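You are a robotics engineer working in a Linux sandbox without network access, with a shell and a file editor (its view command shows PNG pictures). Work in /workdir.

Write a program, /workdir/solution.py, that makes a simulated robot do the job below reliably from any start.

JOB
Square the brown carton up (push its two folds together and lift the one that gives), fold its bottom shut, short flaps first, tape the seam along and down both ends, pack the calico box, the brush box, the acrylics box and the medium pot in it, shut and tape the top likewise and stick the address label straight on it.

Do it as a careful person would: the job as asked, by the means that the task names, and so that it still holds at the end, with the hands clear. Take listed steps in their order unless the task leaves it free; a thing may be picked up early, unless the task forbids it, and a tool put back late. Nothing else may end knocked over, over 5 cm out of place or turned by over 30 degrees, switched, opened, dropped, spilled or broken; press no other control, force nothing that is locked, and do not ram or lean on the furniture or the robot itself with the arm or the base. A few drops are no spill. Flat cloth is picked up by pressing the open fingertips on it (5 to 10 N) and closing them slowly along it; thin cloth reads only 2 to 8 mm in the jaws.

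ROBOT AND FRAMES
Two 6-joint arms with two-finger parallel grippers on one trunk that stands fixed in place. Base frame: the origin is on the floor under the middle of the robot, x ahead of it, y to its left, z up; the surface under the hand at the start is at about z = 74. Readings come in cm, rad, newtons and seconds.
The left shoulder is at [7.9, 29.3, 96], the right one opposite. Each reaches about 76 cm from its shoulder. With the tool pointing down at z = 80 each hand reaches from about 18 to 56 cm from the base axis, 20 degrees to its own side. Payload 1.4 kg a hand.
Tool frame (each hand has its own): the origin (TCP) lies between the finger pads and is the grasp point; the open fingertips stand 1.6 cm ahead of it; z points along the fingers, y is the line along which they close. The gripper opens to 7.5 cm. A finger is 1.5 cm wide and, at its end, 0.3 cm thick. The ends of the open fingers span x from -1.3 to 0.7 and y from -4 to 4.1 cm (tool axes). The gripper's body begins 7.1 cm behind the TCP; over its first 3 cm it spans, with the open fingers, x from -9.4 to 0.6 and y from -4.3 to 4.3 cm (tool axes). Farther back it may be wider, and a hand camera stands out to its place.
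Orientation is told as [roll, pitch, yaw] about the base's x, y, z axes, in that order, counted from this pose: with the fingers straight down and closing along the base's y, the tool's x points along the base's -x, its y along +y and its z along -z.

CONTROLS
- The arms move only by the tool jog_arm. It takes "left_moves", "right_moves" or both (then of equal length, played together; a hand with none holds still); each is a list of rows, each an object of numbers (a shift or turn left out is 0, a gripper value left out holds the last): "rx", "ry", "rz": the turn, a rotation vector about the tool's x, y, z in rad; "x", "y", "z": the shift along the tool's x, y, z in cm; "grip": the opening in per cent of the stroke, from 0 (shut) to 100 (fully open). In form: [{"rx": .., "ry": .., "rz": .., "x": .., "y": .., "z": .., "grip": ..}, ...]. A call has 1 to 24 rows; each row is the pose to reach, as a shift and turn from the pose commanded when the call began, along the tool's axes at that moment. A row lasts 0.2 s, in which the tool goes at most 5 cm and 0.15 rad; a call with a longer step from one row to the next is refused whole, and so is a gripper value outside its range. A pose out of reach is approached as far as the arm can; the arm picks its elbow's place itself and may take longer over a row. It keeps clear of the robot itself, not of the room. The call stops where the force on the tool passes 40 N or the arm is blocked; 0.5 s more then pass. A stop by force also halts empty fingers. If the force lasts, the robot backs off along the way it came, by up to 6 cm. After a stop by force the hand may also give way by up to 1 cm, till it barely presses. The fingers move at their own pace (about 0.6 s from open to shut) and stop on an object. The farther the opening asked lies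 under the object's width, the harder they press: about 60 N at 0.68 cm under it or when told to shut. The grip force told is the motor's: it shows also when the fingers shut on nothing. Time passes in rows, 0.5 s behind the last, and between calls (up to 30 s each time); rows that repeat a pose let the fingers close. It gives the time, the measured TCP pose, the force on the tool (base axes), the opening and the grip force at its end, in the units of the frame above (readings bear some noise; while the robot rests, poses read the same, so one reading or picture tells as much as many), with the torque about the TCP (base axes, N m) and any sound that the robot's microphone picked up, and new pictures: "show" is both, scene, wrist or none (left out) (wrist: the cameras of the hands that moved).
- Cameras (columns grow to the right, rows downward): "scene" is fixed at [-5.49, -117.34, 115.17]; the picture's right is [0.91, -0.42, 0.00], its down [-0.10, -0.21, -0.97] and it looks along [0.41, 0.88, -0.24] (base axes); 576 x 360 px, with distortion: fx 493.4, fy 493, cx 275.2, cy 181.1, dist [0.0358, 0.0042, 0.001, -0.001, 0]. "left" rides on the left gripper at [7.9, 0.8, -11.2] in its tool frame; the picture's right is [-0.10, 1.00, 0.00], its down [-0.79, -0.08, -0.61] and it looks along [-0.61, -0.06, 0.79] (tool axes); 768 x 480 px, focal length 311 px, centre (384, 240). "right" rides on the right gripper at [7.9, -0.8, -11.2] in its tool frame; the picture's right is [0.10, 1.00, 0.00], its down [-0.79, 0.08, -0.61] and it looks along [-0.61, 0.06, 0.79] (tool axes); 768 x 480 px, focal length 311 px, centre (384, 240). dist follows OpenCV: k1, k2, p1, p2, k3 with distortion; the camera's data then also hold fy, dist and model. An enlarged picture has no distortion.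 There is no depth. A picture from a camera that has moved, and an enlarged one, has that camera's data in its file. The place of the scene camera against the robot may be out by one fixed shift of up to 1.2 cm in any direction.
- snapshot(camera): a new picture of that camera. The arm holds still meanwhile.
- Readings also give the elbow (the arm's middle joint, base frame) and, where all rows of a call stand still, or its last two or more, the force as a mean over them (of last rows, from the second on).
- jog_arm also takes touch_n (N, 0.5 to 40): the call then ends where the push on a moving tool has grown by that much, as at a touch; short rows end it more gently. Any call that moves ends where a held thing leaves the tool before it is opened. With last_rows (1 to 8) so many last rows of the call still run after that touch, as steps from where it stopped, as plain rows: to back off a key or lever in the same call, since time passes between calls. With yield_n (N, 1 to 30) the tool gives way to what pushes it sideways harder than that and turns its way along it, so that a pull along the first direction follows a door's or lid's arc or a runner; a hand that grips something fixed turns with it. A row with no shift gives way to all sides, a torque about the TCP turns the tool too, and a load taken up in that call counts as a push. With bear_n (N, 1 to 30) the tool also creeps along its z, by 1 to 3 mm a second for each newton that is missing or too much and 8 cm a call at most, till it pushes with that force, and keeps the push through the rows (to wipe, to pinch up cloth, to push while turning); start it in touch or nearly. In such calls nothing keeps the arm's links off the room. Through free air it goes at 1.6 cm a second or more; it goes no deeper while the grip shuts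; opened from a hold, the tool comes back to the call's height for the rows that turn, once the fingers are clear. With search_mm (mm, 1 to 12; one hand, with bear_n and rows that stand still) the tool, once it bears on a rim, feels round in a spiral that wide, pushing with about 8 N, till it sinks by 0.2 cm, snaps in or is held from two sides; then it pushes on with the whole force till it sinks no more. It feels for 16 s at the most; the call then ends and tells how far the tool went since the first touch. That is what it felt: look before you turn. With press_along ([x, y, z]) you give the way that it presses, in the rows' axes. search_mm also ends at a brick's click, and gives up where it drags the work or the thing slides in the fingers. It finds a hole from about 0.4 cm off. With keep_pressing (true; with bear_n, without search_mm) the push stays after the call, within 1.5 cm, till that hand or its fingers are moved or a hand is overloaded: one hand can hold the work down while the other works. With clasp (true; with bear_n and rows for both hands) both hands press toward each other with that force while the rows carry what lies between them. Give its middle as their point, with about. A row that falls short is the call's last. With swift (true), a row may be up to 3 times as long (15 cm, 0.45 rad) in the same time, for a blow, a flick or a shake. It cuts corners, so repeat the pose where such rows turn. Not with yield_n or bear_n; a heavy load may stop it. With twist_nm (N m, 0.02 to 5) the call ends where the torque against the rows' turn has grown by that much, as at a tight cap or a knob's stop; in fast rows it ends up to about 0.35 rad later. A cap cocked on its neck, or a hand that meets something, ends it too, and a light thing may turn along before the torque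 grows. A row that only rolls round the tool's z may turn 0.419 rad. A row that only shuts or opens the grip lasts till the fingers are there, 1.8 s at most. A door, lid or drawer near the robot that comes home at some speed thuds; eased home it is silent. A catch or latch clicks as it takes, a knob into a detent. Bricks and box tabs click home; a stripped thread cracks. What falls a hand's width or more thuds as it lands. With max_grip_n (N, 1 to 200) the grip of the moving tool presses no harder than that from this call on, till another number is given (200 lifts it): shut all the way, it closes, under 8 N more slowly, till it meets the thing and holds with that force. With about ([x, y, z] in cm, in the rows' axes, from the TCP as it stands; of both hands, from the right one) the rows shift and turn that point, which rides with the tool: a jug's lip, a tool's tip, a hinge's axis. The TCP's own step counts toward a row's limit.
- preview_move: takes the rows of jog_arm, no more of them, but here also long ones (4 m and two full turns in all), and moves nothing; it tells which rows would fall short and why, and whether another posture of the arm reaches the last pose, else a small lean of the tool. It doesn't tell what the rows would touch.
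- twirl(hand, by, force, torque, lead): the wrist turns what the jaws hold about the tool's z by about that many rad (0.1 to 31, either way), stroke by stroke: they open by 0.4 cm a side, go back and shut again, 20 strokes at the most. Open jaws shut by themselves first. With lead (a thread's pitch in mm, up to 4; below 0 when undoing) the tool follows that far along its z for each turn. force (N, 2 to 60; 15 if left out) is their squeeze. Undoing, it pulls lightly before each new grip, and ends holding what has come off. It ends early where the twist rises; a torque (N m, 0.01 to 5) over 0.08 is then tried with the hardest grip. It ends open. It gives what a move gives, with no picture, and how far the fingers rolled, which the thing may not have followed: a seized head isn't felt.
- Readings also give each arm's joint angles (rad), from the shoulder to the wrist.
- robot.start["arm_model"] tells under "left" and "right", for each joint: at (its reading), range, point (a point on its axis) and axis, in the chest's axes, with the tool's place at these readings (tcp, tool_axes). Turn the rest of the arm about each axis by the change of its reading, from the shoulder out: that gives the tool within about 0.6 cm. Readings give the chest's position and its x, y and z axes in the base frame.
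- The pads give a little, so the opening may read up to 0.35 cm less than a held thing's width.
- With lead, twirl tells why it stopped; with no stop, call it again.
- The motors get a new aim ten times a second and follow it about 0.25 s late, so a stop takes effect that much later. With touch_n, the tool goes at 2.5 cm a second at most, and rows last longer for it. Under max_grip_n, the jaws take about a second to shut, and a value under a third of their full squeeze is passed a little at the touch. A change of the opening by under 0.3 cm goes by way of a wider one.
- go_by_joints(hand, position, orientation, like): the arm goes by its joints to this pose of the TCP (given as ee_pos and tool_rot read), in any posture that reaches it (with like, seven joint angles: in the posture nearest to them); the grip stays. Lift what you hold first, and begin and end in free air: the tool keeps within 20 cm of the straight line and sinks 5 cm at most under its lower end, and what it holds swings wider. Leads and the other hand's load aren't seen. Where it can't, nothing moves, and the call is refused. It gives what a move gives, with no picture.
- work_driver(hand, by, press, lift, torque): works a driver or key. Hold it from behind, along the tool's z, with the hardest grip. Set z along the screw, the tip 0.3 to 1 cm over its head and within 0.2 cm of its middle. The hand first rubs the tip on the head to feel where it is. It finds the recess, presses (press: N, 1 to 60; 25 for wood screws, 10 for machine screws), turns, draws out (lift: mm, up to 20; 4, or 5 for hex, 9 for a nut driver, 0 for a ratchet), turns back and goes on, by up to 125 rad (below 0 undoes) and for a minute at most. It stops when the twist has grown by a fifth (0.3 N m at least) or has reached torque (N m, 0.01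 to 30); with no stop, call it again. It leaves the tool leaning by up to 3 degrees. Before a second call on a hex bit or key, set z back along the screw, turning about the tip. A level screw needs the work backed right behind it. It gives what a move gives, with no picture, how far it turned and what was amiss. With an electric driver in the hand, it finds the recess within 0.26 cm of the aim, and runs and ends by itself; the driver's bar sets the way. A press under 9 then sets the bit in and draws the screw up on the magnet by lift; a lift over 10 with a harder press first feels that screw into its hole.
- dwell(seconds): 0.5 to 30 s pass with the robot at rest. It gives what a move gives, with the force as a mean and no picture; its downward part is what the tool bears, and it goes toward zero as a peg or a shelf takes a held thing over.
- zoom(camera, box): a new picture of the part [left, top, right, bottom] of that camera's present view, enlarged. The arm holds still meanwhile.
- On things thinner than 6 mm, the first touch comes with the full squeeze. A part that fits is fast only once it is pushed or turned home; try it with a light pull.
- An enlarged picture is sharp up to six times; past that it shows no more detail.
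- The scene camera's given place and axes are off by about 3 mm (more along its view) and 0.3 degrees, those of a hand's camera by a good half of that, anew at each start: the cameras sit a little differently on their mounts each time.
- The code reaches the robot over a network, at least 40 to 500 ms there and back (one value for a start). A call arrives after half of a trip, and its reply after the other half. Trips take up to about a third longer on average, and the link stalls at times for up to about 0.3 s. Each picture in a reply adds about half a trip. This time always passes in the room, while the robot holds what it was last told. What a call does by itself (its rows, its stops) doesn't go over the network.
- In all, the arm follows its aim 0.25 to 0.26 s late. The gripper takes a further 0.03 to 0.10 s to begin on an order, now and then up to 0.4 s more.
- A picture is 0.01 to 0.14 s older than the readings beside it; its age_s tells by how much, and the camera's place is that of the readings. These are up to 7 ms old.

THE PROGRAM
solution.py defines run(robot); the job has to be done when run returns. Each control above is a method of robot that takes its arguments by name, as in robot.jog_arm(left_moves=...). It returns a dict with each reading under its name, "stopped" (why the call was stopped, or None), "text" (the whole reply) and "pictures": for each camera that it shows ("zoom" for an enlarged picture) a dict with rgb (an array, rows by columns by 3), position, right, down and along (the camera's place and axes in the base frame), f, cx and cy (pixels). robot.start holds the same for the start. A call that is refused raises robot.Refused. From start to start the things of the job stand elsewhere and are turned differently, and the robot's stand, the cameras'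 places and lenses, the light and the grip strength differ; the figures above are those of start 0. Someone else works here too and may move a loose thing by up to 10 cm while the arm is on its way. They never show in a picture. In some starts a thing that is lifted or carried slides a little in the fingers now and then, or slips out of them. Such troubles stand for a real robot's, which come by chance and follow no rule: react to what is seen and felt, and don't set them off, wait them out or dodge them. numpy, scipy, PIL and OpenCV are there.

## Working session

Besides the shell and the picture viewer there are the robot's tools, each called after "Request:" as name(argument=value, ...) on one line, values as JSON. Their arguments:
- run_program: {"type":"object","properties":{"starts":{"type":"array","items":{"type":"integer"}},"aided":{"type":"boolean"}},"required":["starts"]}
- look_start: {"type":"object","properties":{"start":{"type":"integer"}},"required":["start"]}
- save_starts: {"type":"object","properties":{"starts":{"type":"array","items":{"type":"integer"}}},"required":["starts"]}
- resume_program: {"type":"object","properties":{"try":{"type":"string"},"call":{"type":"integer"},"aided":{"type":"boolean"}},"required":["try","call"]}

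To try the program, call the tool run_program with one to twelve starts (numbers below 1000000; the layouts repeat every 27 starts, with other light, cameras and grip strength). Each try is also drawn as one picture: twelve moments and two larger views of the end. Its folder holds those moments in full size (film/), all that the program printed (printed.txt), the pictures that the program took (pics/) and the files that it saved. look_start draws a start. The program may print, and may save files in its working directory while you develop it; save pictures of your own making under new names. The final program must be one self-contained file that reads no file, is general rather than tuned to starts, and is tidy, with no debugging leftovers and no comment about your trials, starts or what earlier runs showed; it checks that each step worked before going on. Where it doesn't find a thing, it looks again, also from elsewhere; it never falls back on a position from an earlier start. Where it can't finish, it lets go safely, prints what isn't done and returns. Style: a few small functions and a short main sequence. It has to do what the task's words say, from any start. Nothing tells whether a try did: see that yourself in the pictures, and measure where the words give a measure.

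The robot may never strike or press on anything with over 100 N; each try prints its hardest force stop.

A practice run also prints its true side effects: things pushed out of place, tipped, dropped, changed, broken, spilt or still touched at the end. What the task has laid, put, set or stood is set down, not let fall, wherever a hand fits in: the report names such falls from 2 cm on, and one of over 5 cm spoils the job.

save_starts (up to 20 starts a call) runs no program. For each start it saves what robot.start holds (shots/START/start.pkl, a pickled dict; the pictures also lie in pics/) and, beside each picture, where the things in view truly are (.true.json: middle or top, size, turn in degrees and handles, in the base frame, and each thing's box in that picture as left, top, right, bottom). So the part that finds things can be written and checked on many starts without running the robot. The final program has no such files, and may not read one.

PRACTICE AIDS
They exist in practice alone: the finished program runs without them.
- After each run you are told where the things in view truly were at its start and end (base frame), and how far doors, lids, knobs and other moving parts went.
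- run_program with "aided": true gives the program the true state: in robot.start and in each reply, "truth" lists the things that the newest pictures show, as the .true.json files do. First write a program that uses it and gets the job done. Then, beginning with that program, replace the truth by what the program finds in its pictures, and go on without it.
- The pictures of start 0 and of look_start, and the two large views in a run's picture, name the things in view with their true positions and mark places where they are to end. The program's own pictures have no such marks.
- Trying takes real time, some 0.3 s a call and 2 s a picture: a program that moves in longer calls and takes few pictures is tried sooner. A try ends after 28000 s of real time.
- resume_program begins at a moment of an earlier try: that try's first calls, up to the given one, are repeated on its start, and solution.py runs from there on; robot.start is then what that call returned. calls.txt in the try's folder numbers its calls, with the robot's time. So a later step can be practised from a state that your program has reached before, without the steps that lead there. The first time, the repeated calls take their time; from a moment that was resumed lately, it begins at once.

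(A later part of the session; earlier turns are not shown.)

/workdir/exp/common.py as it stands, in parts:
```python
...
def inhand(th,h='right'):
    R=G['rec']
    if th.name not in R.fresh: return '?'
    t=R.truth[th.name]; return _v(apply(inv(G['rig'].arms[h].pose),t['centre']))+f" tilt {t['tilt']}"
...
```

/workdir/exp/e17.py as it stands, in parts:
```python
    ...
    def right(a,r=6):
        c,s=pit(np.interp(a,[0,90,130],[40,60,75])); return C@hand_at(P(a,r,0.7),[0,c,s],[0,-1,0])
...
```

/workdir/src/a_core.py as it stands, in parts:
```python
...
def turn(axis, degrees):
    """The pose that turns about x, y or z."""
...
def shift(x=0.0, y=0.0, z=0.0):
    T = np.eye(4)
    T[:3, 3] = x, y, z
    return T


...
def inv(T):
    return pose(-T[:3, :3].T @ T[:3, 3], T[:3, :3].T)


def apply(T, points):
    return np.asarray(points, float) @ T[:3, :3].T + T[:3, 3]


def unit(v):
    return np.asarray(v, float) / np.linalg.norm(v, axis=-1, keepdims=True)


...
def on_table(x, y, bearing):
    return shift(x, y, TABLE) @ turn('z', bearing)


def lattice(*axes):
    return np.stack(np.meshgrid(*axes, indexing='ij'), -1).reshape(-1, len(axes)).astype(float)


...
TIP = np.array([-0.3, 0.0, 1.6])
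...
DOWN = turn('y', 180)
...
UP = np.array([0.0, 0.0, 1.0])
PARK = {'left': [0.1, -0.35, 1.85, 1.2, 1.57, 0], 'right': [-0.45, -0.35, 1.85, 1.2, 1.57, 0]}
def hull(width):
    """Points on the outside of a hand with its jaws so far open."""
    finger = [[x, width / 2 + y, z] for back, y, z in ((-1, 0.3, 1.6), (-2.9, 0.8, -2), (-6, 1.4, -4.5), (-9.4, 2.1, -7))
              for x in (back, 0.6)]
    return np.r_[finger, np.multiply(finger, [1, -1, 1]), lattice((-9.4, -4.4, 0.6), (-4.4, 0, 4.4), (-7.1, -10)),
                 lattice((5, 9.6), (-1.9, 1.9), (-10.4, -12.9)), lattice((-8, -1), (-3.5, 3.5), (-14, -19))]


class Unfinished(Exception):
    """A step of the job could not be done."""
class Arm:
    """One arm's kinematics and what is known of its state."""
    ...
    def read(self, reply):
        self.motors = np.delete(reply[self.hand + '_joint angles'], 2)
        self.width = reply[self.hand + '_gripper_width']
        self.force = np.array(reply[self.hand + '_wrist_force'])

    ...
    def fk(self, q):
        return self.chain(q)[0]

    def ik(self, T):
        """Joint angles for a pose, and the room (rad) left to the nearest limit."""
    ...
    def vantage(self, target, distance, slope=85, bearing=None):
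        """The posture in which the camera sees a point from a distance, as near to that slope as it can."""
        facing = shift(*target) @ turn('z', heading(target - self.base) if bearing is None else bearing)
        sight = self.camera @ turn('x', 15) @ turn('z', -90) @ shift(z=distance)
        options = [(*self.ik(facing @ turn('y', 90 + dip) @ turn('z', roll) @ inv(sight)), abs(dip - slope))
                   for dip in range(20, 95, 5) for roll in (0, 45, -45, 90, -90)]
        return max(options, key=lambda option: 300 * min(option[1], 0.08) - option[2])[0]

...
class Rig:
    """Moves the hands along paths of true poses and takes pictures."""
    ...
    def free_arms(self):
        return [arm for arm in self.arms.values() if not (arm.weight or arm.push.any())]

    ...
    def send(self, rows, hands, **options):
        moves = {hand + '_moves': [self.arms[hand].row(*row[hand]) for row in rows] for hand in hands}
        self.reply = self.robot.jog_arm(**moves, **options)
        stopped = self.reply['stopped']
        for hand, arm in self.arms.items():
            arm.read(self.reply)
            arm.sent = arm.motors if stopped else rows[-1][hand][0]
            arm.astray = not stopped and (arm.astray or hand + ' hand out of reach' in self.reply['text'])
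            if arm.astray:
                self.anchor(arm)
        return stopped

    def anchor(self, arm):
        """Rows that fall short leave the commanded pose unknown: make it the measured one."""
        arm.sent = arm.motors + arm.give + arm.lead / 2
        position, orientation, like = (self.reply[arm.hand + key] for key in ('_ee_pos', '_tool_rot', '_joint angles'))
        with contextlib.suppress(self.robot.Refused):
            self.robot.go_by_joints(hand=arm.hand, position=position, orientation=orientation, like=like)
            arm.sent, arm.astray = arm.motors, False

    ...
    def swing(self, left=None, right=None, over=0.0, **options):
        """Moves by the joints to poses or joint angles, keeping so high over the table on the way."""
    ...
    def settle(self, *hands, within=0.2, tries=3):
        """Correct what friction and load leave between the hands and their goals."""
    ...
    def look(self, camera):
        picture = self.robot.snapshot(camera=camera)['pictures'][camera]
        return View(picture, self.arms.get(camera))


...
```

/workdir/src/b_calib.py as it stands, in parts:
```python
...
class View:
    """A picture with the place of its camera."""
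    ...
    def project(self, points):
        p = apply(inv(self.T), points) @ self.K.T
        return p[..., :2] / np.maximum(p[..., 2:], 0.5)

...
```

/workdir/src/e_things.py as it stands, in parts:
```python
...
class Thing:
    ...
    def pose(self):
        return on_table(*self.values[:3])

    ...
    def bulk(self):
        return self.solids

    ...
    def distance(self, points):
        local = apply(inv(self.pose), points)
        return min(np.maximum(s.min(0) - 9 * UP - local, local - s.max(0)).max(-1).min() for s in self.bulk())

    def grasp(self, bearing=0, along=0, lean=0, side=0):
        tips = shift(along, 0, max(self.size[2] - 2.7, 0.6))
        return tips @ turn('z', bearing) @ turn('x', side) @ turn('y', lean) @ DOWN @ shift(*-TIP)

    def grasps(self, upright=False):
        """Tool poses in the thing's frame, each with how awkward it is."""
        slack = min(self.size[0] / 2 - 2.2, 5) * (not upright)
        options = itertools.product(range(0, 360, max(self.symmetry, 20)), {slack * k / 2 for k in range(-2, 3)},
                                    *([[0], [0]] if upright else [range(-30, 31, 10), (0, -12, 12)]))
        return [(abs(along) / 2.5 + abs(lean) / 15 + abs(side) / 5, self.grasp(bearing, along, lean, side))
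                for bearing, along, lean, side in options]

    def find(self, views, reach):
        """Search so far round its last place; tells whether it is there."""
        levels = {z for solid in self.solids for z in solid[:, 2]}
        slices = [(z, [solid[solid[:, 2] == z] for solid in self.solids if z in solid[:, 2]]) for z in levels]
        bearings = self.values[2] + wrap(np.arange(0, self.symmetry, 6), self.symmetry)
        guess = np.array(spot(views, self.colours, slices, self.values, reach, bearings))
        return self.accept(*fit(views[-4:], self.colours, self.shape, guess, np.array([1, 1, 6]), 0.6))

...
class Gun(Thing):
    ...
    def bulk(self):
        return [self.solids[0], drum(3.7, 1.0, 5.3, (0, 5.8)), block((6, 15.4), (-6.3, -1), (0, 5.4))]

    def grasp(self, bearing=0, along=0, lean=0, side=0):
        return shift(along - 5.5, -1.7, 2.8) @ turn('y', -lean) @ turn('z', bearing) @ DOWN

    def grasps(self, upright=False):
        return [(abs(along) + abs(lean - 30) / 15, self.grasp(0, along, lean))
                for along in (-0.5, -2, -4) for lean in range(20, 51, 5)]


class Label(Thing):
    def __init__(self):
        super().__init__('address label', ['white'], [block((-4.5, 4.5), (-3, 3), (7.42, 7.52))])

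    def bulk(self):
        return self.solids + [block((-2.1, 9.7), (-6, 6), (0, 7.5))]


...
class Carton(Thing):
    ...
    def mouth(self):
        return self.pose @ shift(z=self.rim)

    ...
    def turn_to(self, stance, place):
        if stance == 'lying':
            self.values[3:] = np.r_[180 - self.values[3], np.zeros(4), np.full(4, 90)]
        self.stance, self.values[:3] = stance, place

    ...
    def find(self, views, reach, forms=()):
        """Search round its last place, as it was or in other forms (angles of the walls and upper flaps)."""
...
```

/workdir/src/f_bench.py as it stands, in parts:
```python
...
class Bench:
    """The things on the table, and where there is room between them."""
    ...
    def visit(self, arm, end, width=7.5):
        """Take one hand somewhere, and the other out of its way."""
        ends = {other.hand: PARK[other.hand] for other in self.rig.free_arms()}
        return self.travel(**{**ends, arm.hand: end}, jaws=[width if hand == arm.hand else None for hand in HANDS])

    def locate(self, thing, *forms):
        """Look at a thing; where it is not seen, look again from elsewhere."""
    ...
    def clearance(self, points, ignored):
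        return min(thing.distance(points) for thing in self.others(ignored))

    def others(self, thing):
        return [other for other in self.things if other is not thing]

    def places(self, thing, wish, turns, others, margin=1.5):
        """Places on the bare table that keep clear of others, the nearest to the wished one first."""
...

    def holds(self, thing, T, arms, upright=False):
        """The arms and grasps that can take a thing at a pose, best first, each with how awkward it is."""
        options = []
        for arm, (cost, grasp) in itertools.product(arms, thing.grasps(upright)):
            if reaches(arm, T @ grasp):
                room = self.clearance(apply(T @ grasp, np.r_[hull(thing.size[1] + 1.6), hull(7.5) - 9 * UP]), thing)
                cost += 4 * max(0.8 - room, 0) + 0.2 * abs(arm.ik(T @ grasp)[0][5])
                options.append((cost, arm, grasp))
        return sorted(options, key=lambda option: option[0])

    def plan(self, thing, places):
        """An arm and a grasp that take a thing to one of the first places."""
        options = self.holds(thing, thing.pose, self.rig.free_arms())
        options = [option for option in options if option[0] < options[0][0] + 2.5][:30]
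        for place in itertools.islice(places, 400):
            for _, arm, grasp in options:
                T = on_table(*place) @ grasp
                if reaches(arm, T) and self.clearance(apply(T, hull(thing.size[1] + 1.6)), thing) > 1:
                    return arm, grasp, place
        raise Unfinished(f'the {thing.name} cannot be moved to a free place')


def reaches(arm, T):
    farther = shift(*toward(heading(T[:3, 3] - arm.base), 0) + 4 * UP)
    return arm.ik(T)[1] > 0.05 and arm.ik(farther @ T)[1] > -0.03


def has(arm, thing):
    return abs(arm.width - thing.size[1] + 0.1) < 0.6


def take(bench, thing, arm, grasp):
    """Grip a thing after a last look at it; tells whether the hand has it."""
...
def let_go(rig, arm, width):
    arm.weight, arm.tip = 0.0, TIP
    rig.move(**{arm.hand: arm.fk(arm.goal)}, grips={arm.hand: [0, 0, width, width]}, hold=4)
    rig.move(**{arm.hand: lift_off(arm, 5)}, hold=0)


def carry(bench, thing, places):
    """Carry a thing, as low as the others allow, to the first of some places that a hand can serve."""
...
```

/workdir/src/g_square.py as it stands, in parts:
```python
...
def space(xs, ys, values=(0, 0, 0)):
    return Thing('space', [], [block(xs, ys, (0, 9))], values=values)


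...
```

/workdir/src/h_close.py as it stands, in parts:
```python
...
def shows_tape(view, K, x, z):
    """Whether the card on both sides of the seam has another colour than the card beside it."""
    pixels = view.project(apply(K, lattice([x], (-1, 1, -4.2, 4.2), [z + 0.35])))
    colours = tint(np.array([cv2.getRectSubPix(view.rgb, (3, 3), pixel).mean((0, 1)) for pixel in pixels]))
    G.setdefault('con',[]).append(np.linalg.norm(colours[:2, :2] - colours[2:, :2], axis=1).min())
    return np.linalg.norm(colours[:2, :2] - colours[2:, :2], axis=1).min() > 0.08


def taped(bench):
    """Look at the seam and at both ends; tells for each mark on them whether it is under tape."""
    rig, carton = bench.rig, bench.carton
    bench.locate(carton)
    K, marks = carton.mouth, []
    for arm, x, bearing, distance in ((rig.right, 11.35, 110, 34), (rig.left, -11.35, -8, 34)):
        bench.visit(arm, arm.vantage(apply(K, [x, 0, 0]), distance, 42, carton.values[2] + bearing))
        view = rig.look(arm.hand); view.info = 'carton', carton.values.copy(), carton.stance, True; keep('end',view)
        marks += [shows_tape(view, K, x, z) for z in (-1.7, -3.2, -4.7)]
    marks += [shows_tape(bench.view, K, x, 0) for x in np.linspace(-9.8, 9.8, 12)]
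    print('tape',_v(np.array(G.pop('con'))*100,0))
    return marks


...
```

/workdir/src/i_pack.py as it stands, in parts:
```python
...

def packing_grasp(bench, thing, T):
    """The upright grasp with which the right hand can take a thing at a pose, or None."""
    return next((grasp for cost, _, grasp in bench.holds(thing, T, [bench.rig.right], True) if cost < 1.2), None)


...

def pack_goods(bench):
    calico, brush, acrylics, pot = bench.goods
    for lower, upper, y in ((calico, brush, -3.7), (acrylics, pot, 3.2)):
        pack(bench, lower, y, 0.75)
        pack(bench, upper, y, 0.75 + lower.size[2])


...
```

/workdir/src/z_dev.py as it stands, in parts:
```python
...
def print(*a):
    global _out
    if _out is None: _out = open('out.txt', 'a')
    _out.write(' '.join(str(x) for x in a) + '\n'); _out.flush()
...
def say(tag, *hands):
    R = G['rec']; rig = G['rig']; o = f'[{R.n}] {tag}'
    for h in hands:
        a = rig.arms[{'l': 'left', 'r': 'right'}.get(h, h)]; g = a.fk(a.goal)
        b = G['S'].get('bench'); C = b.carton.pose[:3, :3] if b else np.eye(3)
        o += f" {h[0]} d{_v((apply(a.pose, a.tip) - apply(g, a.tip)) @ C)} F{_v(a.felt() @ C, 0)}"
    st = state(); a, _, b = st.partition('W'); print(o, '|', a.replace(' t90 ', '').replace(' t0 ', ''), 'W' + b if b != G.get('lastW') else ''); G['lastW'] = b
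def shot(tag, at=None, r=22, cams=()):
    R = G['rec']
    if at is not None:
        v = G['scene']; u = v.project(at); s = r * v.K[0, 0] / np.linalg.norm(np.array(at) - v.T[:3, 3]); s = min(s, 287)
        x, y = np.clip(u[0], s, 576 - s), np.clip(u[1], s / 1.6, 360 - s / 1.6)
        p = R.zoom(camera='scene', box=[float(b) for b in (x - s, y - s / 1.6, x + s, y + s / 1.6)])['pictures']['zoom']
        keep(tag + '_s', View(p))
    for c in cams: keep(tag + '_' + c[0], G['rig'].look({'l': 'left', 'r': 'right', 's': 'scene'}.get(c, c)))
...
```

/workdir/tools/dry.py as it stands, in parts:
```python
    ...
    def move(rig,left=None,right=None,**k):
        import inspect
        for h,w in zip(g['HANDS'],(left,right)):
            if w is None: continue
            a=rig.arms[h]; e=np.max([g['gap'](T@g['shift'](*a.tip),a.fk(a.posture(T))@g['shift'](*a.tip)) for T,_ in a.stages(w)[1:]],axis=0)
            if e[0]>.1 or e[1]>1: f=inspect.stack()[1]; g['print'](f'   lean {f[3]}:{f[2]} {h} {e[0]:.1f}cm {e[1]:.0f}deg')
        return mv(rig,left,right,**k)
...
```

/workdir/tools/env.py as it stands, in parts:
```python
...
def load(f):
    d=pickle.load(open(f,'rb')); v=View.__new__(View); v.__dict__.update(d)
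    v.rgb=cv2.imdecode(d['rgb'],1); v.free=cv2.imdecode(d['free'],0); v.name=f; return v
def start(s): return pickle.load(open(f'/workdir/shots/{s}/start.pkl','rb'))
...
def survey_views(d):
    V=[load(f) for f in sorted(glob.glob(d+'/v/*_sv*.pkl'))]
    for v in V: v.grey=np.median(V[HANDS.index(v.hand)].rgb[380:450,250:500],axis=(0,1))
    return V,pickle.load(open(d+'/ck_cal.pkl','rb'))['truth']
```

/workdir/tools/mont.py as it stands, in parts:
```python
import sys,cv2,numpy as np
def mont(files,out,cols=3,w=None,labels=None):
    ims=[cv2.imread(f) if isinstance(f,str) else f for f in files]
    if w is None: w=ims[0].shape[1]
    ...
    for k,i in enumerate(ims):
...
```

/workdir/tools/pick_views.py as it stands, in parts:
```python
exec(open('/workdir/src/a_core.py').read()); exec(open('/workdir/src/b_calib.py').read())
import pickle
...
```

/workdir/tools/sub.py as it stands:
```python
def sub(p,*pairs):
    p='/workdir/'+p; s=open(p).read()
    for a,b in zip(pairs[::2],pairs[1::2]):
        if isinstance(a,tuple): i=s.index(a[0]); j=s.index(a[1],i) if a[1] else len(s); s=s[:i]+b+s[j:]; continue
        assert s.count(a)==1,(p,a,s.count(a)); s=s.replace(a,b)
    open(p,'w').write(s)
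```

```bash
cd /workdir && ./show 2 640 '1[3-9]*'
```

```text
06:55:18
## runs/071_start0
[122] find tape g  s0.78 58.2,-47.7,42.3  err -.2,.2,-.7 
[128] find tape g  s0.76 58.4,-47.6,43.7  err -.1,.2,1.7 
[132] 14.5,-5.0,8.0 r d-1.4,-.1,-.6 F1,0,-0 | t90  W88 F 90 88 ? 90
[133] 12.6,-5.0,5.0 r d.6,.1,-.1 F-0,0,-1 | t90  
   [134] !! heard: rip
[134] 12.7,-5.0,5.0,-5.0,0.0 r d-.2,.1,-.3 F-5,0,-1 | t90  W87 F 90 87 ? 90
   [135] !! heard: rip
[135] 12.5,-0.8,5.0,-5.0,0.0 r d-.1,.0,-.4 F-5,0,-1 | t90  
[136] 12.5,2.4,2.0 r d-.8,-.1,-.1 F0,1,-2 | t90  W87 F 90 88 ? 90
[137] 9.6,2.3,.0,.0,.0 r d-.9,.0,-.1 F0,1,-2 | t90  W87 F 90 87 ? 90
[138] 10.2,2.4,0.0,0.0,0.0 r d-.9,-.5,-.3 F0,1,-2 | t90  
[139] 9.7,1.0,.0 r d-.8,.3,.5 F0,1,-3 | t90  W87 F 90 88 ? 90
   [140] !! heard: rip
[140] 8.9,1.5,.0,-.3,-7.0 r d-1.1,-.2,-.3 F-0,1,-9 | t90  W87 F 90 90 ? 90
   [141] !! heard: rip
[141] 5.7,1.2,10.0,-0.5,-7.0 r d0,0,.1 F-0,1,-9 | t90  
   [143] !! heard: rip, rip, rip
[143] -2.0,1.3,25.0,-0.8,-7.5 r d-.3,-.3,.2 F-0,0,-7 | t90  
   [144] !! heard: rip
[144] -7.5,1.5,38.0,-0.8,-7.5 r d-.1,-.3,.2 F-1,-1,-5 | t90  
   [145] !! heard: rip
[145] -9.6,1.7,42.0,-0.8,-7.5 r d.2,-.2,.2 F-1,0,-6 | t90  
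[146] -13.5,1.1,47.0 r d-.2,-.4,0 F0,1,1 | t90  
[147] brace l d.1,-1.4,-.3 F1,1,-12 | t90  
[148] -13.5,-1.4,47.0,0.0,0.0 r d-.2,-.3,.3 F1,2,0 | t90  
[149] -12.3,-1.4,47.0 r d-1.3,.7,.7 F2,2,-0 | t90  
   [150] !! heard: rip
[150] -13.6,-1.4,47.0,6.0,0.0 r d.3,-.6,.2 F5,-0,1 | t90  
   [151] !! heard: rip
[151] -13.3,-5.6,47.0,6.0,0.0 r d.1,-.3,.8 F8,3,-2 | t90  
[152] -13.3,-6.1,47.0,6.0,0.0 r d.1,-.2,.8 F7,3,-1 | t90  
   [154] !! heard: snap
[154] -15.7,-5.0,28.0 r d-.9,-.9,-.8 F1,2,-0 | C-.7,.4 y1 
[157] 24.0,4.0,10.0 r d.4,-.1,.0 F0,1,-2 | C-.7,.4 y1 
[161] laid r d-1.2,1.0,-.1 F0,-1,-0 | C-.7,.4 y1 
[165] find carton  s0.84 45.1,-15.3,-42.3,86.4 88,91,98,92 err -.3,.1,.5,-1.0 87 F 90 90 90 90
tape 13,14,12,48,47,45,50,50,45,47,47,50,53,51,51,49,54,54
== checkpoint tape at call 170, 413 s, real 136
   [172] !! left hand out of reach, approached as far as the arm can: row 4 (row 4: joint 4 at its end (1 is at the shoulder); short by 1.8 cm and 0.07 rad)
astray False
[174] after l d-.1,.4,-.3 F-0,-1,1 | C.2,.1 y-0 W87 F 90 90 90 90
[ 0.6  0.6 -1.  -1.2  0.4  0.5]
end 174 calls 421 s real 141 cpu 3
```

View /workdir/tmp/a.png

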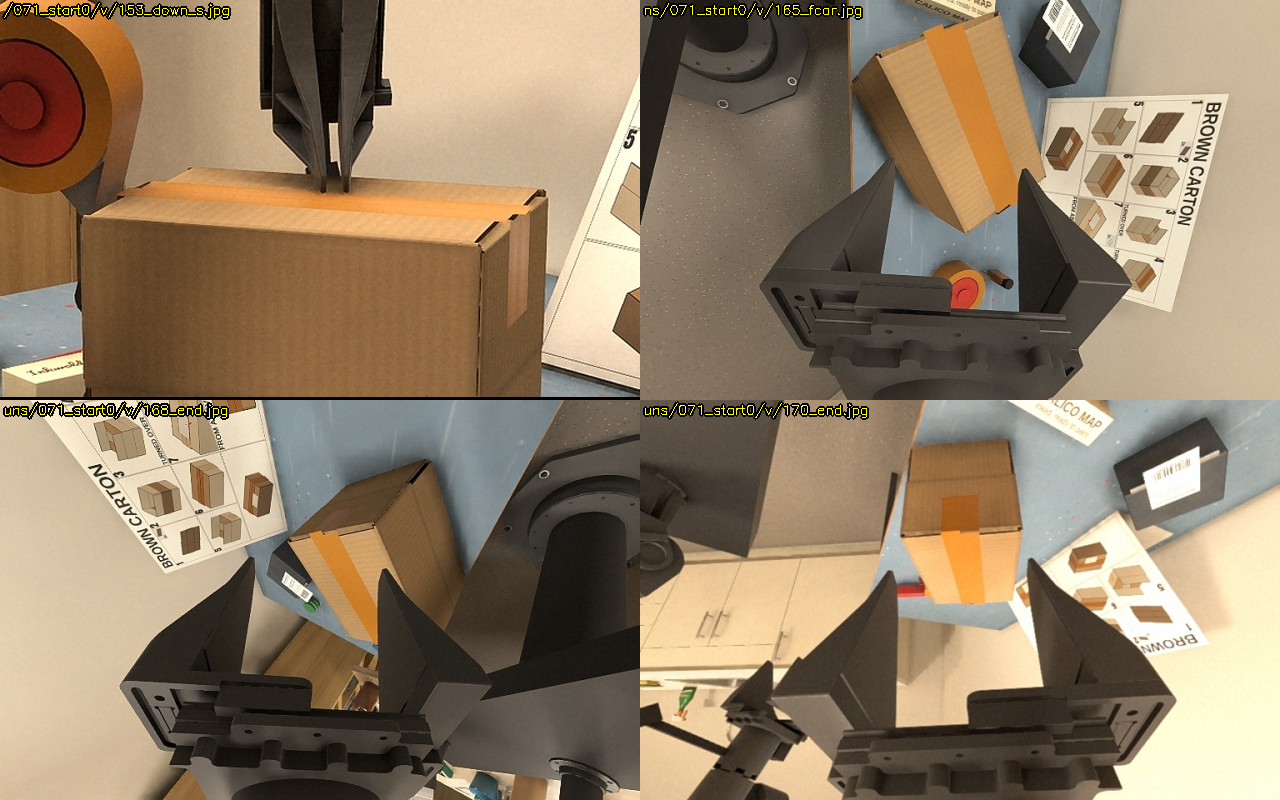

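```bash
cd /workdir && python3 - <<'EOF'
exec(open('/workdir/tools/env.py').read())
s=start(0); a=Arm('right',s); v=View(s['pictures']['right'],a); R=[]
for x,y,b,d,sl in itertools.product((11,17,23,29),(0,),(70,85,100,115,130),(22,28),(30,45,60)):
  r=[]
  for rim in(17.5,10.3):
    K=on_table(46,-15,-42)@shift(z=rim); q=a.vantage(apply(K,[x,y,-3]),d,sl,-42+b); v.T=a.fk(q)@a.camera
    u=v.project(apply(K,lattice([11.3],(-5,5),(0,-6)))).round().astype(int); e=(inv(K)@v.T)[:3,3]
    ok=(u.min()>10) and (u<[758,470]).all() and v.free[u[:,1],u[:,0]].all() and a.ik(a.fk(q))[1]>.06
    H=apply(inv(K)@a.fk(q),hull(7.5)); cl=(np.abs(H)*[1,1,0]+H*[0,0,1]-[11.4,8,0]).max(1).min()
    r.append(np.degrees(np.arcsin(unit(e-[11.3,0,-3])[0]))*ok*(cl>4))
  R.append((min(r),x,b,d,sl,e.round(0),cl.round(0)))
for r in sorted(R,key=lambda r:-r[0])[:6]: print(r)
EOF
```

```text
(np.float64(31.468103443012374), 17, 115, 28, 30, array([ 27., -22.,  11.]), np.float64(5.0))
(np.float64(27.765225319906776), 17, 115, 28, 45, array([ 25., -18.,  17.]), np.float64(6.0))
(np.float64(24.59094430348966), 23, 85, 22, 30, array([ 21., -19.,   8.]), np.float64(6.0))
(np.float64(20.895504186243837), 11, 115, 28, 30, array([ 21., -22.,  11.]), np.float64(6.0))
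(np.float64(19.698725858402106), 17, 100, 28, 30, array([ 21., -24.,  11.]), np.float64(6.0))
(np.float64(18.950294459473007), 23, 85, 28, 30, array([ 21., -24.,  11.]), np.float64(7.0))
```

```bash
cd /workdir && cat > tmp/e.py <<'EOF'
exec(open('tools/sub.py').read())
sub('src/a_core.py',"        stopped = self.reply['stopped']\n","        stopped, short = self.reply['stopped'], 'out of reach' in self.reply['text']\n",
"(arm.astray or hand + ' hand out of reach' in self.reply['text'])","(arm.astray or short and hand in hands)",
"                self.anchor(arm)\n        return stopped","                self.anchor(arm)\n        return stopped or ('out of reach' if short else None)")
sub('src/h_close.py',("    for arm, x, bearing, distance in ((rig.right, 11.35","        view = rig.look"),'''    for arm, x, bearing, distance in ((rig.right, 17, 115, 28), (rig.left, -11, -8, 35)):
        bench.visit(arm, arm.vantage(apply(K, [x, 0, -3]), distance, 40, carton.values[2] + bearing))
''','shows_tape(view, K, x, z) for z','shows_tape(view, K, 11.35 * arm.side, z) for z','min() > 0.08','min() > 0.07')
EOF
python3 tmp/e.py; ./go pack runs/071_start0/ck_tape.pkl | cut -c1-120
```

```text
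06:55:41
## dry resume
   turn_carton>quarter_turn>travel>swing 179 lK 1.8 j4-beam @15/15
   turn_carton>quarter_turn 181 lK 2.4 j4-beam @2/7
-- over
EXC Unfinished('the calico box cannot be moved to a free place') experiment:1636 > steps:1635 > <lambda>:1629 > pack_goo
end 188 calls 54 s real 5 cpu 5
```

Request:
resume_program(try="071_start0", call=170, aided=true)

```text
start 0: the program ran to its end; ended at 469 s after 20 calls; force stops 0; side effects: none; picture: runs/072_start0/film.png
truly, at the start (base frame, cm): brown carton middle [52.0, -15.9, 74.2], turned -97.0 degrees; calico box middle [40.8, 2.0, 75.8], turned 14.0 degrees; brown carton inside top [47.8, -15.3, 81.8], turned -97.0 degrees; brush box middle [42.7, 11.3, 75.0], turned 22.0 degrees; acrylics box middle [30.5, 20.4, 75.7], turned 176.0 degrees; medium pot middle [58.1, 25.1, 75.9], turned -75.0 degrees; address label middle [61.5, 11.3, 81.5], turned -99.0 degrees; brown carton front bottom flap middle [43.4, -14.8, 74.2], turned to 0.0 degrees (shut 90.0, open 0.0); brown carton back bottom flap middle [41.5, -29.6, 75.1], turned to 0.0 degrees (shut 90.0, open 0.0); brown carton left bottom flap middle [44.3, -11.3, 74.8], turned to 0.0 degrees (shut 90.0, open 0.0); brown carton right bottom flap middle [41.5, -33.2, 74.4], turned to -0.0 degrees (shut 90.0, open 0.0); brown carton back wall middle [50.1, -30.7, 75.1], turned to 178.0 degrees (shut 90.0, open 0.0); brown carton left wall middle [52.5, -12.4, 74.8], turned to 2.0 degrees (shut 90.0, open 0.0); brown carton right wall middle [49.7, -34.2, 74.4], turned to 2.0 degrees (shut 90.0, open 0.0); brown carton front top flap middle [60.6, -17.0, 74.2], turned to 0.0 degrees (shut 90.0, open 0.0); brown carton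 back top flap middle [58.7, -31.8, 75.1], turned to 0.0 degrees (shut 90.0, open 0.0)
truly, at the end (base frame, cm): brown carton middle [52.0, -9.4, 79.0], turned -44.0 degrees; calico box middle [41.3, 5.0, 75.8], turned 15.0 degrees; brown carton inside top [46.8, -15.0, 74.8], turned -44.0 degrees; acrylics box middle [30.5, 20.4, 75.7], turned 176.0 degrees; address label middle [61.5, 11.3, 81.5], turned -99.0 degrees; brown carton back top flap middle [42.0, -20.9, 87.6], turned to 1.7 degrees (shut 90.0, open 0.0); brown carton left top flap middle [38.9, -7.5, 87.2], turned to 0.0 degrees (shut 90.0, open 0.0); brown carton right top flap middle [55.1, -22.9, 87.2], turned to -0.0 degrees (shut 90.0, open 0.0); brown carton front top flap middle [52.0, -9.5, 87.6], turned to 0.9 degrees (shut 90.0, open 0.0); brown carton back wall middle [41.9, -21.0, 79.0], turned to 92.6 degrees (shut 90.0, open 0.0); brown carton left wall middle [38.9, -7.5, 79.0], turned to 87.4 degrees (shut 90.0, open 0.0); brown carton right wall middle [55.1, -22.9, 79.0], turned to 87.4 degrees (shut 90.0, open 0.0); brown carton back bottom flap middle [44.6, -18.2, 74.2], turned to 90.1 degrees (shut 90.0, open 0.0); brown carton left bottom flap middle [41.8, -10.0, 74.5], turned to 89.8 degrees (shut 90.0, open 0.0); used flat brush middle [25.1, 54.1, 84.6], turned -45.0 degrees; brown carton right bottom flap middle [52.2, -20.4, 74.5], turned to 89.8 degrees (shut 90.0, open 0.0)
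truly, parts that move: brown carton front bottom flap turns from 90 (shut) to 0 (open) degrees: 0 at the start, 0 to 90.3 on the way, 90 at the end; brown carton back bottom flap turns from 90 (shut) to 0 (open) degrees: 0 at the start, 0 to 90.3 on the way, 90.1 at the end; brown carton left bottom flap turns from 90 (shut) to 0 (open) degrees: 0 at the start, 0 to 90 on the way, 89.8 at the end; brown carton right bottom flap turns from 90 (shut) to 0 (open) degrees: -0 at the start, -0 to 90 on the way, 89.8 at the end; brown carton back wall turns from 90 (shut) to 0 (open) degrees: 178 at the start, 92.5 to 178 on the way, 92.6 at the end; brown carton left wall turns from 90 (shut) to 0 (open) degrees: 2 at the start, 2 to 87.5 on the way, 87.4 at the end; brown carton right wall turns from 90 (shut) to 0 (open) degrees: 2 at the start, 2 to 87.5 on the way, 87.4 at the end; brown carton front top flap turns from 90 (shut) to 0 (open) degrees: 0 at the start, 0 to 4.4 on the way, 0.9 at the end
```

```bash
cd /workdir && ./show 4 400
```

```text
06:59:13
## runs/072_start0
[174] clasp l d.3,0,.1 F4,0,0 r d.2,-.6,-.6 F-6,-0,-0 | C.4,.1 y-0 W87 F 90 90 90 90
[176] down l d-.2,-.4,-.1 F10,-1,-2 r d-.2,.5,1.8 F-4,-1,-2 | C-.2,.7 y3 t180  W87
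[180] find carton  s0.95 46.8,-14.5,-39.1,92.4  err -.2,.3,.6,5.0 
[184] clasp l d.1,.4,-.1 F5,-0,0 r d.1,-.2,-.5 F-6,-1,0 | C.3,-.2 y-2 t180  
[186] down l d.0,.1,-.4 F8,-1,-1 r d.1,-.4,.4 F-4,0,-1 | C.0,.5 y-1 W87 F -0 1 0 2
[190] find carton  s0.91 46.7,-15.0,-43.2,92.9 3,3,2,2 err -.3,.2,.4,5.5 87 F -0 1 0 2
== checkpoint over at call 190, 468 s, real 41
EXC Unfinished('the calico box cannot be moved to a free place') experiment:1636 > steps:1635 > <lambda>:1629 > pack_goods:1412 > pack:1398 > carry:973 > plan:932
end 190 calls 468 s real 49 cpu 10
```

View /workdir/tmp/a.png

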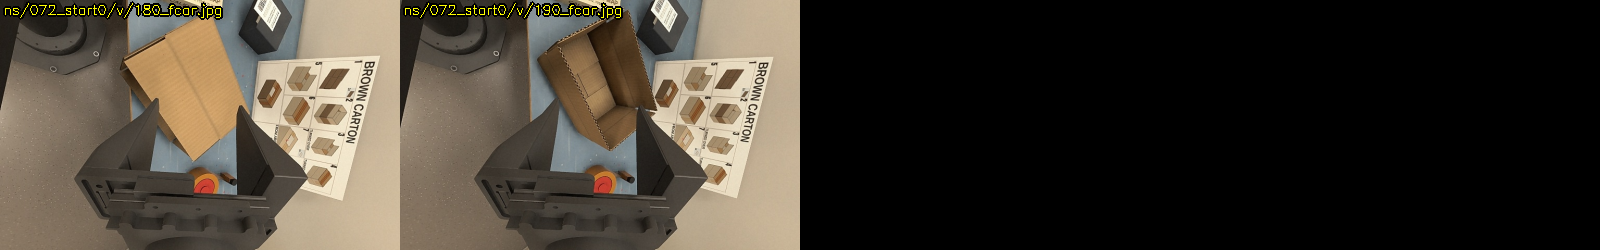

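```bash
cd /workdir && cat > tools/ck.py <<'EOF'
import io
class _U(pickle.Unpickler):
    def persistent_load(s,k): return s.rig if k=='rig' else globals()[k]
def bench_of(f):
    ck=pickle.load(open(f,'rb'))
    class Rb: start=ck['start']
    rig=Rig(Rb)
    for h,d in ck['arms'].items(): rig.arms[h].__dict__.update(d)
    u=_U(io.BytesIO(ck['S'])); u.rig=rig; S=u.load(); return S['bench'],S,ck
def draw_map(b,k=4,extra=()):
    im=cv2.resize(np.dstack([b.bare*60+30]*3).astype(np.uint8),None,fx=k,fy=k,interpolation=0); px=lambda p:((np.array(p)[...,:2]-b.CORNER[:2]+.5)*k).round().astype(np.int32)
    for th in list(b.things)+list(extra):
        for s in th.bulk(): cv2.polylines(im,[cv2.convexHull(px(apply(th.pose,s)))],True,(0,255,255) if th in b.things else (0,0,255),1)
    for a in b.rig.arms.values(): cv2.circle(im,tuple(px(a.base).tolist()),48*k,(255,100,0),1)
    for x in range(0,100,10):
        for y in range(-90,60,10): cv2.circle(im,tuple(px([x,y]).tolist()),1+(x%50==0 and y%50==0)*2,(255,255,255),-1)
    return im.transpose(1,0,2)[::-1,::-1][20*k:85*k,10*k:125*k]
EOF
python3 - <<'EOF'
exec(open('/workdir/tools/env.py').read()); exec(open('/workdir/tools/ck.py').read())
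ims=[draw_map(bench_of('runs/072_start0/ck_over.pkl')[0])]
for s in(1,4,6,10,14,17,19,21,26):
    b,S,ck=bench_of(f'runs/059_start{s}/ck_cal.pkl') if 0 else (None,None,None)
    V,T=survey_views(f'runs/059_start{s}'); ck=pickle.load(open(f'runs/059_start{s}/ck_cal.pkl','rb'))
    class Rb: start=ck['start']
    rig=Rig(Rb); survey=lambda rig:V; b=Bench(rig)
    st=next(b.places(space((-6, 16), (-7, 12)), (44.3, -15, -42), [0], [b.label])); print(s,st)
    ims.append(draw_map(b,extra=[space((-11.35,11.35),(-7.85,7.85),st)]))
ims+=[ims[0]*0]*2
cv2.imwrite('tmp/a.png',np.vstack([np.hstack(ims[i:i+3]) for i in range(0,12,3)]))
EOF
```

```text
1 [ 44.3 -15.  -42. ]
4 [ 44.3 -15.  -42. ]
6 [ 45.8 -15.  -42. ]
10 [ 44.3 -15.  -42. ]
14 [ 44.3 -15.  -42. ]
17 [ 44.3 -15.  -42. ]
19 [ 42.8 -15.  -42. ]
21 [ 44.3 -15.  -42. ]
26 [ 44.3 -15.  -42. ]
```

View /workdir/tmp/a.png

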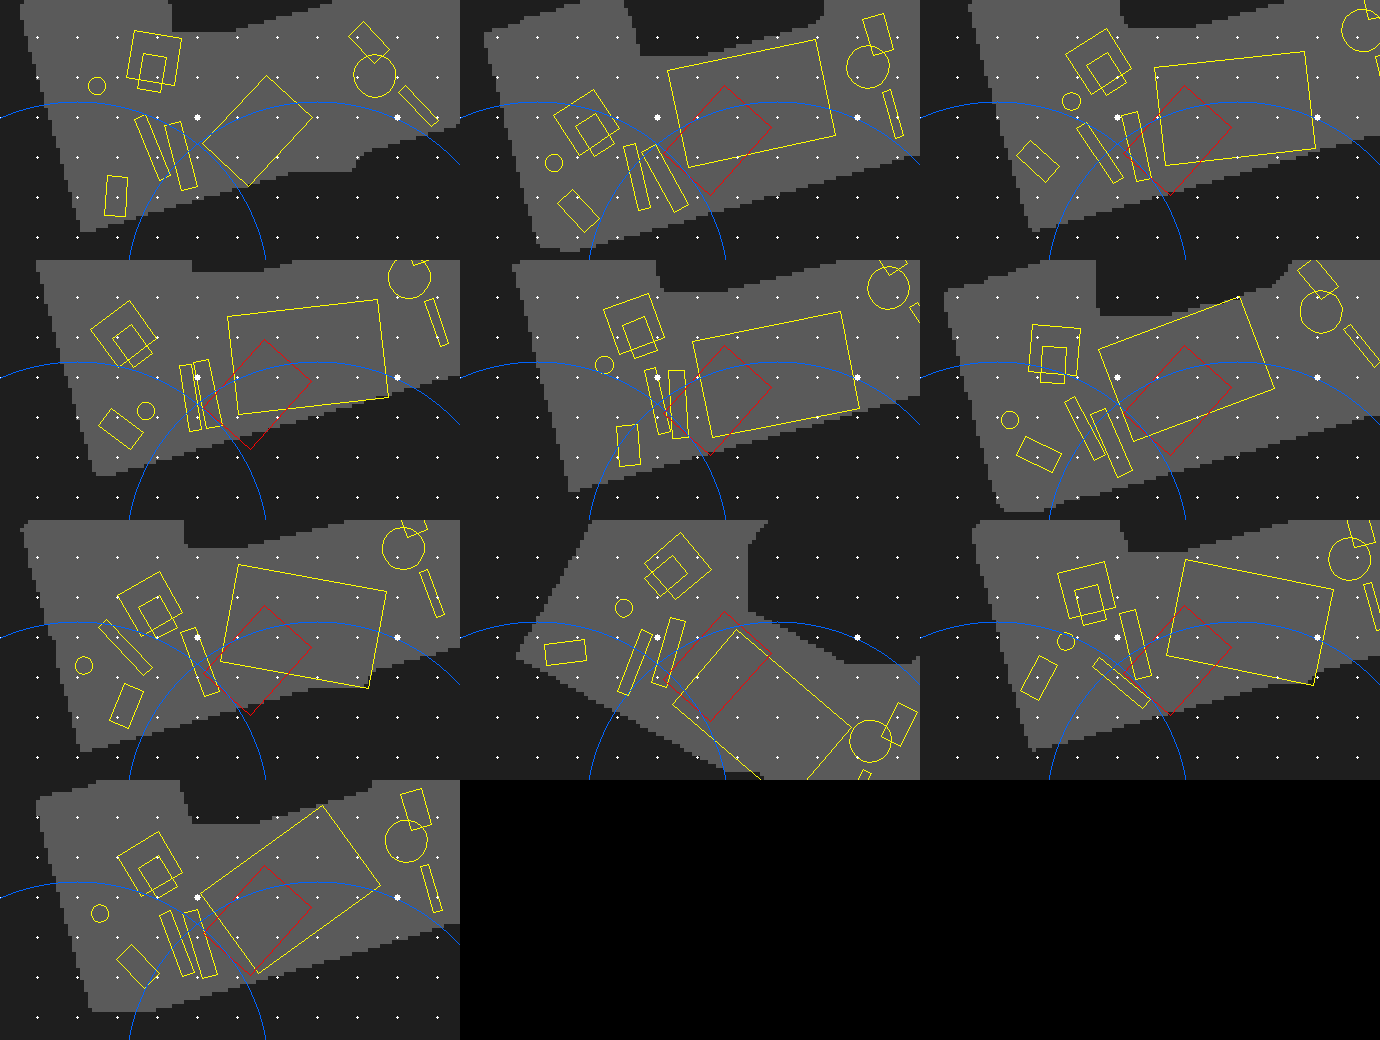

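```bash
cd /workdir && cat > tmp/e.py <<'EOF'
exec(open('tools/sub.py').read())
sub('src/e_things.py',('    def grasp(self, bearing=0, along=0, lean=0, side=0):\n        tips','    def find('),'''    def grasp(self, bearing=0, along=0, lean=0, side=0):
        """The tool's pose in the thing's frame."""
        tips = turn('z', bearing) @ shift(along, 0, max(self.size[2] - 2.7, 0.6))
        return tips @ turn('x', side) @ turn('y', lean) @ DOWN @ shift(*-TIP)

    def styles(self):
        """The ways to grasp it, each with how awkward it is."""
        slack = min(self.size[0] / 2 - 2.2, 5)
        options = itertools.product(range(0, 360, max(self.symmetry, 20)), {slack * k / 2 for k in range(-2, 3)},
                                    range(-30, 31, 10), (0, -12, 12))
        return {style: np.abs(style) @ [0, 0.4, 0.07, 0.2] for style in options}

''',('    def grasps(self, upright=False):\n        return [(abs(along) + abs','class Label'),'''    def styles(self):
        return {(0, along, lean): abs(lean - 30) / 15 - along for along in (-0.5, -2, -4) for lean in range(20, 51, 5)}


''')
sub('src/f_bench.py',('    def holds(','    def plan('),'''    def holds(self, thing, T, arms, styles):
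        """The arms and styles of grasp that can take a thing at a pose, best first, each with its cost."""
        options, hand = [], np.r_[hull(thing.size[1] + 1.6), hull(7.5) - 9 * UP]
        for arm, (style, cost) in itertools.product(arms, styles.items()):
            tool = T @ thing.grasp(*style)
            if reaches(arm, tool):
                room = min(self.clearance(apply(tool, hand), thing), self.carton.distance(apply(tool, hand)) - 1)
                options.append((cost + 8 * max(0.8 - room, 0) + 0.2 * abs(arm.ik(tool)[0][5]), arm, style))
        return sorted(options, key=lambda option: option[0])

''',"thing.pose, self.rig.free_arms())\n        options = [option for option in options if option[0] < options[0][0] + 2.5][:30]","thing.pose, self.rig.free_arms(), thing.styles())\n        options = [(arm, thing.grasp(*style)) for cost, arm, style in options if cost < options[0][0] + 4][:60]",
"for _, arm, grasp in options:","for arm, grasp in options:")
sub('src/i_pack.py',('def packing_grasp','def pack_goods'),'''def packing_style(bench, thing, T, y):
    """How the right hand can grasp a thing at a pose so that both fit into the carton, or None."""
    styles = {(bearing, along, lean, side): abs(lean) / 20 for bearing, along, lean, side in thing.styles()
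              if -20 <= lean <= 10 and abs(0.19 * lean + along) < 2 - thing.size[0] / 35 * (along != 0) and side * y >= 0}
    return next((style for cost, _, style in bench.holds(thing, T, [bench.rig.right], styles) if cost < 2.5), None)


def lower_in(bench, thing, lean, y, z):
    """Set the held thing down in the carton, so far from its middle and so high; tells whether it lies there."""
    rig, carton, arm = bench.rig, bench.carton, bench.rig.right

    def inside(y, z):
        return carton.pose @ shift(0, y, z) @ thing.grasp(0, -0.19 * lean, lean, 2.6 * y)
    rig.swing(PARK['left'], inside(0, 19.5), over=20, hold=3)
    carton.find([rig.look('right')], 10); print('inhand',thing.name[:3],lean,inhand(thing))
    if not has(arm, thing):
        return False
    rig.move(right=inside(0, 18.5), speed=6)
    rig.settle('right', tries=1)
    rig.move(right=[inside(0, 7.5), inside(y, 7), inside(y, z - 0.2)], speed=9); say('in','r'); shot('in',carton.mouth[:3,3],18)
    if not has(arm, thing) or arm.pose[2, 3] > inside(y, carton.rim - thing.size[2] - 0.5)[2, 3]:
        return False
    let_go(rig, arm, thing.size[1] + 1)
    rig.move(right=[inside(0, 10), inside(0, 18)]); say('out'); shot('out',cams='r')
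    return True


def pack(bench, thing, y, z):
    """Put a thing in the carton with the right hand, after bringing it within that hand's reach."""
    relay = np.r_[apply(bench.carton.pose, [-20, 7, 0])[:2], 30]
    for _ in range(6):
        style = packing_style(bench, thing, thing.pose, y); print('style',thing.name[:3],style,thing.values)
        if style is None:
            carry(bench, thing, lambda: (
                place for place in bench.places(thing, relay, range(-180, 180, 20), bench.others(thing), 2)
                if all(packing_style(bench, thing, shift(d, d) @ on_table(*place), y) for d in (0.6, -0.6))))
        elif take(bench, thing, bench.rig.right, thing.grasp(*style)) and lower_in(bench, thing, style[2], y, z):
            return bench.things.remove(thing)
        else:
            let_go(bench.rig, bench.rig.right, thing.size[1] + 1)
            bench.locate(thing)
    raise Unfinished(f'the {thing.name} could not be packed')


''')
EOF
python3 tmp/e.py; ./go pack runs/072_start0/ck_over.pkl | cut -c1-120; ./go pack; (python3 tools/dry.py 1 4 6 10 14 17 19 21 26) | awk '/## dry/{p=0;print} /-- over/{p=1} p||/EXC/' | grep -v '^--' | cut -c1-130
```

```text
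07:01:15
## dry resume
style cal (0, 2.5, -20, -12) [40.4  4.1 14.4]
style bru None [42.5 11.3 22. ]
style bru (0, 2.5, -10, 0) [36.9  5.3 30. ]
style acr (0, np.float64(2.8), -20, 12) [30.3 20.4 -3.9]
   take>visit>travel>swing 223 LR -0.0 finB-j5 @6/8
   pack>take 225 LR 2.1 tipB-j5 @2/2
   pack_goods>pack>lower_in>swing 228 LR 1.1 tipB-br @2/8
style med None [57.8 25.1 -0.5]
style med (20, np.float64(-0.0), 0, 0) [36.9  3.8 30. ]
   lean lower_in:1385 right 0.0cm 3deg
   lean lower_in:1391 right 0.0cm 3deg
-- pack
end 256 calls 130 s real 3 cpu 3
07:01:19
## dry 059_start1
style cal (0, 0.0, 0, 0) [29.4 10.1 14.1]
   lean lower_in:1385 right 0.0cm 3deg
   lean lower_in:1391 right 0.0cm 3deg
style bru (0, 0.0, 0, 0) [35.2  5.1 13.3]
   lean lower_in:1385 right 0.0cm 3deg
   lean lower_in:1391 right 0.0cm 3deg
style acr (0, np.float64(2.8), -20, 12) [26.6 19.7 42.2]
   take>visit>travel>swing 164 LR -0.3 finB-j5 @6/9
   pack>take 166 LR 2.0 tipB-br @2/2
   pack>take 167 LR 2.1 tipB-br @2/3
   pack_goods>pack>lower_in>swing 169 LR -0.4 finB-j5 @4/9
style med None [38.6 25.8  0. ]
   carry>take 179 lE 0.3 finB-addre1 @3/3
style med (20, np.float64(-0.0), 0, 0) [34.1  3.6 30. ]
   lean lower_in:1385 right 0.0cm 4deg
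   lean lower_in:1391 right 0.0cm 3deg
end 197 calls 496 s real 18 cpu 18
## dry 059_start4
EXC Unfinished('the tape gun cannot be moved to a free place') experiment:1639 > steps:1638 > <lambda>:1631 > ready_gun:1236 > car
## dry 059_start6
EXC Unfinished('the tape gun cannot be moved to a free place') experiment:1639 > steps:1638 > <lambda>:1631 > ready_gun:1236 > car
## dry 59_start10
EXC Unfinished('the tape gun cannot be moved to a free place') experiment:1639 > steps:1638 > <lambda>:1631 > ready_gun:1236 > car
## dry 59_start14
EXC Unfinished('the tape gun cannot be moved to a free place') experiment:1639 > steps:1638 > <lambda>:1631 > ready_gun:1236 > car
## dry 59_start17
style cal (0, 0.0, 0, 0) [37.7  4.4 20.5]
style bru None [47.6 18.  43.5]
   carry>take 157 lE 0.6 finB-addre1 @3/3
style bru (0, 0.0, 0, 0) [37.1  5.1 30. ]
style acr (0, np.float64(1.4), 0, 12) [ 32.9  17.7 -21.6]
style med None [43.  28.4 -0.1]
style med (20, np.float64(-0.0), 0, 0) [34.1  3.6 30. ]
   take>visit>travel>swing 196 LR 2.1 finB-j5 @8/11
end 209 calls 514 s real 20 cpu 90
## dry 59_start19
style cal (180, 0.0, 10, -12) [ 43.1  12.8 -16. ]
style bru None [ 55.   20.4 -66.4]
style bru (0, 0.0, 0, -12) [34.1  2.1 30. ]
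   take>visit>travel>swing 166 LR 2.2 finB-j5 @8/11
style acr None [ 46.2  23.  -83.3]
style acr (0, np.float64(1.4), 0, 0) [34.1  3.6 30. ]
style med None [57.3  8.4  0.1]
style med (20, np.float64(-0.0), 0, 0) [32.6  3.6 30. ]
   take>visit>travel>swing 208 LR 1.4 finB-j5 @8/11
end 220 calls 559 s real 23 cpu 114
## dry 60_start21
style cal (0, 0.0, 0, 0) [36.1  5.  43.5]
style bru (0, 0.0, 0, -12) [29.9 13.6 80.5]
   take>visit>travel>swing 163 LR -1.1 finB-br @8/9
   pack>take 166 LR 0.3 tipB-br @2/2
   pack>take 167 LR 1.1 tipB-br @2/3
   pack_goods>pack>lower_in>swing 169 LR -1.4 finB-j5 @4/11
style acr None [ 40.   19.6 -29.4]
style acr (0, np.float64(1.4), 0, 0) [34.1  3.6 30. ]
style med None [49.1 12.9  0. ]
   carry>take 201 lE -0.3 finB-addre1 @3/3
style med (20, np.float64(-0.0), 0, 0) [34.1  3.6 30. ]
end 220 calls 544 s real 21 cpu 135
## dry 59_start26
style cal None [44.6 15.4 32.4]
style cal (180, 0.0, 10, 0) [ 61.1 -23.4  70. ]
style bru (0, 0.0, 0, 0) [38.4  5.2 20.8]
style acr (0, np.float64(1.4), -10, 12) [32.7 14.9 43.8]
style med None [46.  24.4 -0.3]
style med (20, np.float64(-0.0), 0, 0) [34.1  3.6 30. ]
end 211 calls 525 s real 30 cpu 165
```

```bash
cd /workdir && python3 - <<'EOF'
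exec(open('/workdir/tools/env.py').read()); exec(open('/workdir/tools/ck.py').read())
ims=[]
for s in(4,6,10,14,26):
    V,T=survey_views(f'runs/059_start{s}'); ck=pickle.load(open(f'runs/059_start{s}/ck_cal.pkl','rb'))
    class Rb: start=ck['start']
    rig=Rig(Rb); survey=lambda rig:V; b=Bench(rig)
    for h,d in ck['arms'].items(): rig.arms[h].__dict__.update(d)
    b.carton.turn_to('bottom up',(44.3,-15,-42)); g=b.gun
    H=b.holds(g,g.pose,[rig.right],g.styles()); print(s,g.values,[(round(c,1),st) for c,a,st in H[:4]])
    print('   ',[(st,round(rig.right.ik(g.pose@g.grasp(*st))[1],2)) for st in ((0,-4,30),(0,-4,40),(0,-4,50),(0,-4,60))])
a=rig.left
for q in (PARK['left'],[-.4,-.6,1.75,1.3,1.57,0],[-.4,-.6,1.85,1.2,1.57,0],[-.4,-.5,1.7,1.3,1.57,0]): H=apply(a.fk(np.array(q)),hull(7.5)); print(H.min(0),H.max(0))
EOF
```

```text
4 [ 68.35 -63.13  12.85] []
    [((0, -4, 30), np.float64(-1.88)), ((0, -4, 40), np.float64(-1.19)), ((0, -4, 50), np.float64(-0.58)), ((0, -4, 60), np.float64(0.1))]
6 [ 71.92 -55.12  19.42] []
    [((0, -4, 30), np.float64(-1.72)), ((0, -4, 40), np.float64(-1.03)), ((0, -4, 50), np.float64(-0.43)), ((0, -4, 60), np.float64(0.24))]
10 [ 69.88 -60.68  34.32] []
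    [((0, -4, 30), np.float64(-3.5)), ((0, -4, 40), np.float64(-3.13)), ((0, -4, 50), np.float64(-2.81)), ((0, -4, 60), np.float64(-2.52))]
14 [ 64.15 -54.01  39.01] []
    [((0, -4, 30), np.float64(-1.34)), ((0, -4, 40), np.float64(-1.08)), ((0, -4, 50), np.float64(-0.88)), ((0, -4, 60), np.float64(-0.72))]
26 [ 60.79 -54.18  16.26] [(np.float64(0.7), (0, -0.5, 30)), (np.float64(1.0), (0, -0.5, 35)), (np.float64(1.0), (0, -0.5, 25)), (np.float64(1.3), (0, -0.5, 40))]
    [((0, -4, 30), np.float64(0.77)), ((0, -4, 40), np.float64(0.97)), ((0, -4, 50), np.float64(0.84)), ((0, -4, 60), np.float64(0.69))]
[ 14.53  21.28 103.27] [ 34.9   33.82 125.57]
[  8.02  29.52 110.4 ] [ 27.98  43.82 131.76]
[  9.35  30.08 108.34] [ 29.31  44.38 129.69]
[  9.98  30.35 110.17] [ 30.27  44.79 131.82]
```

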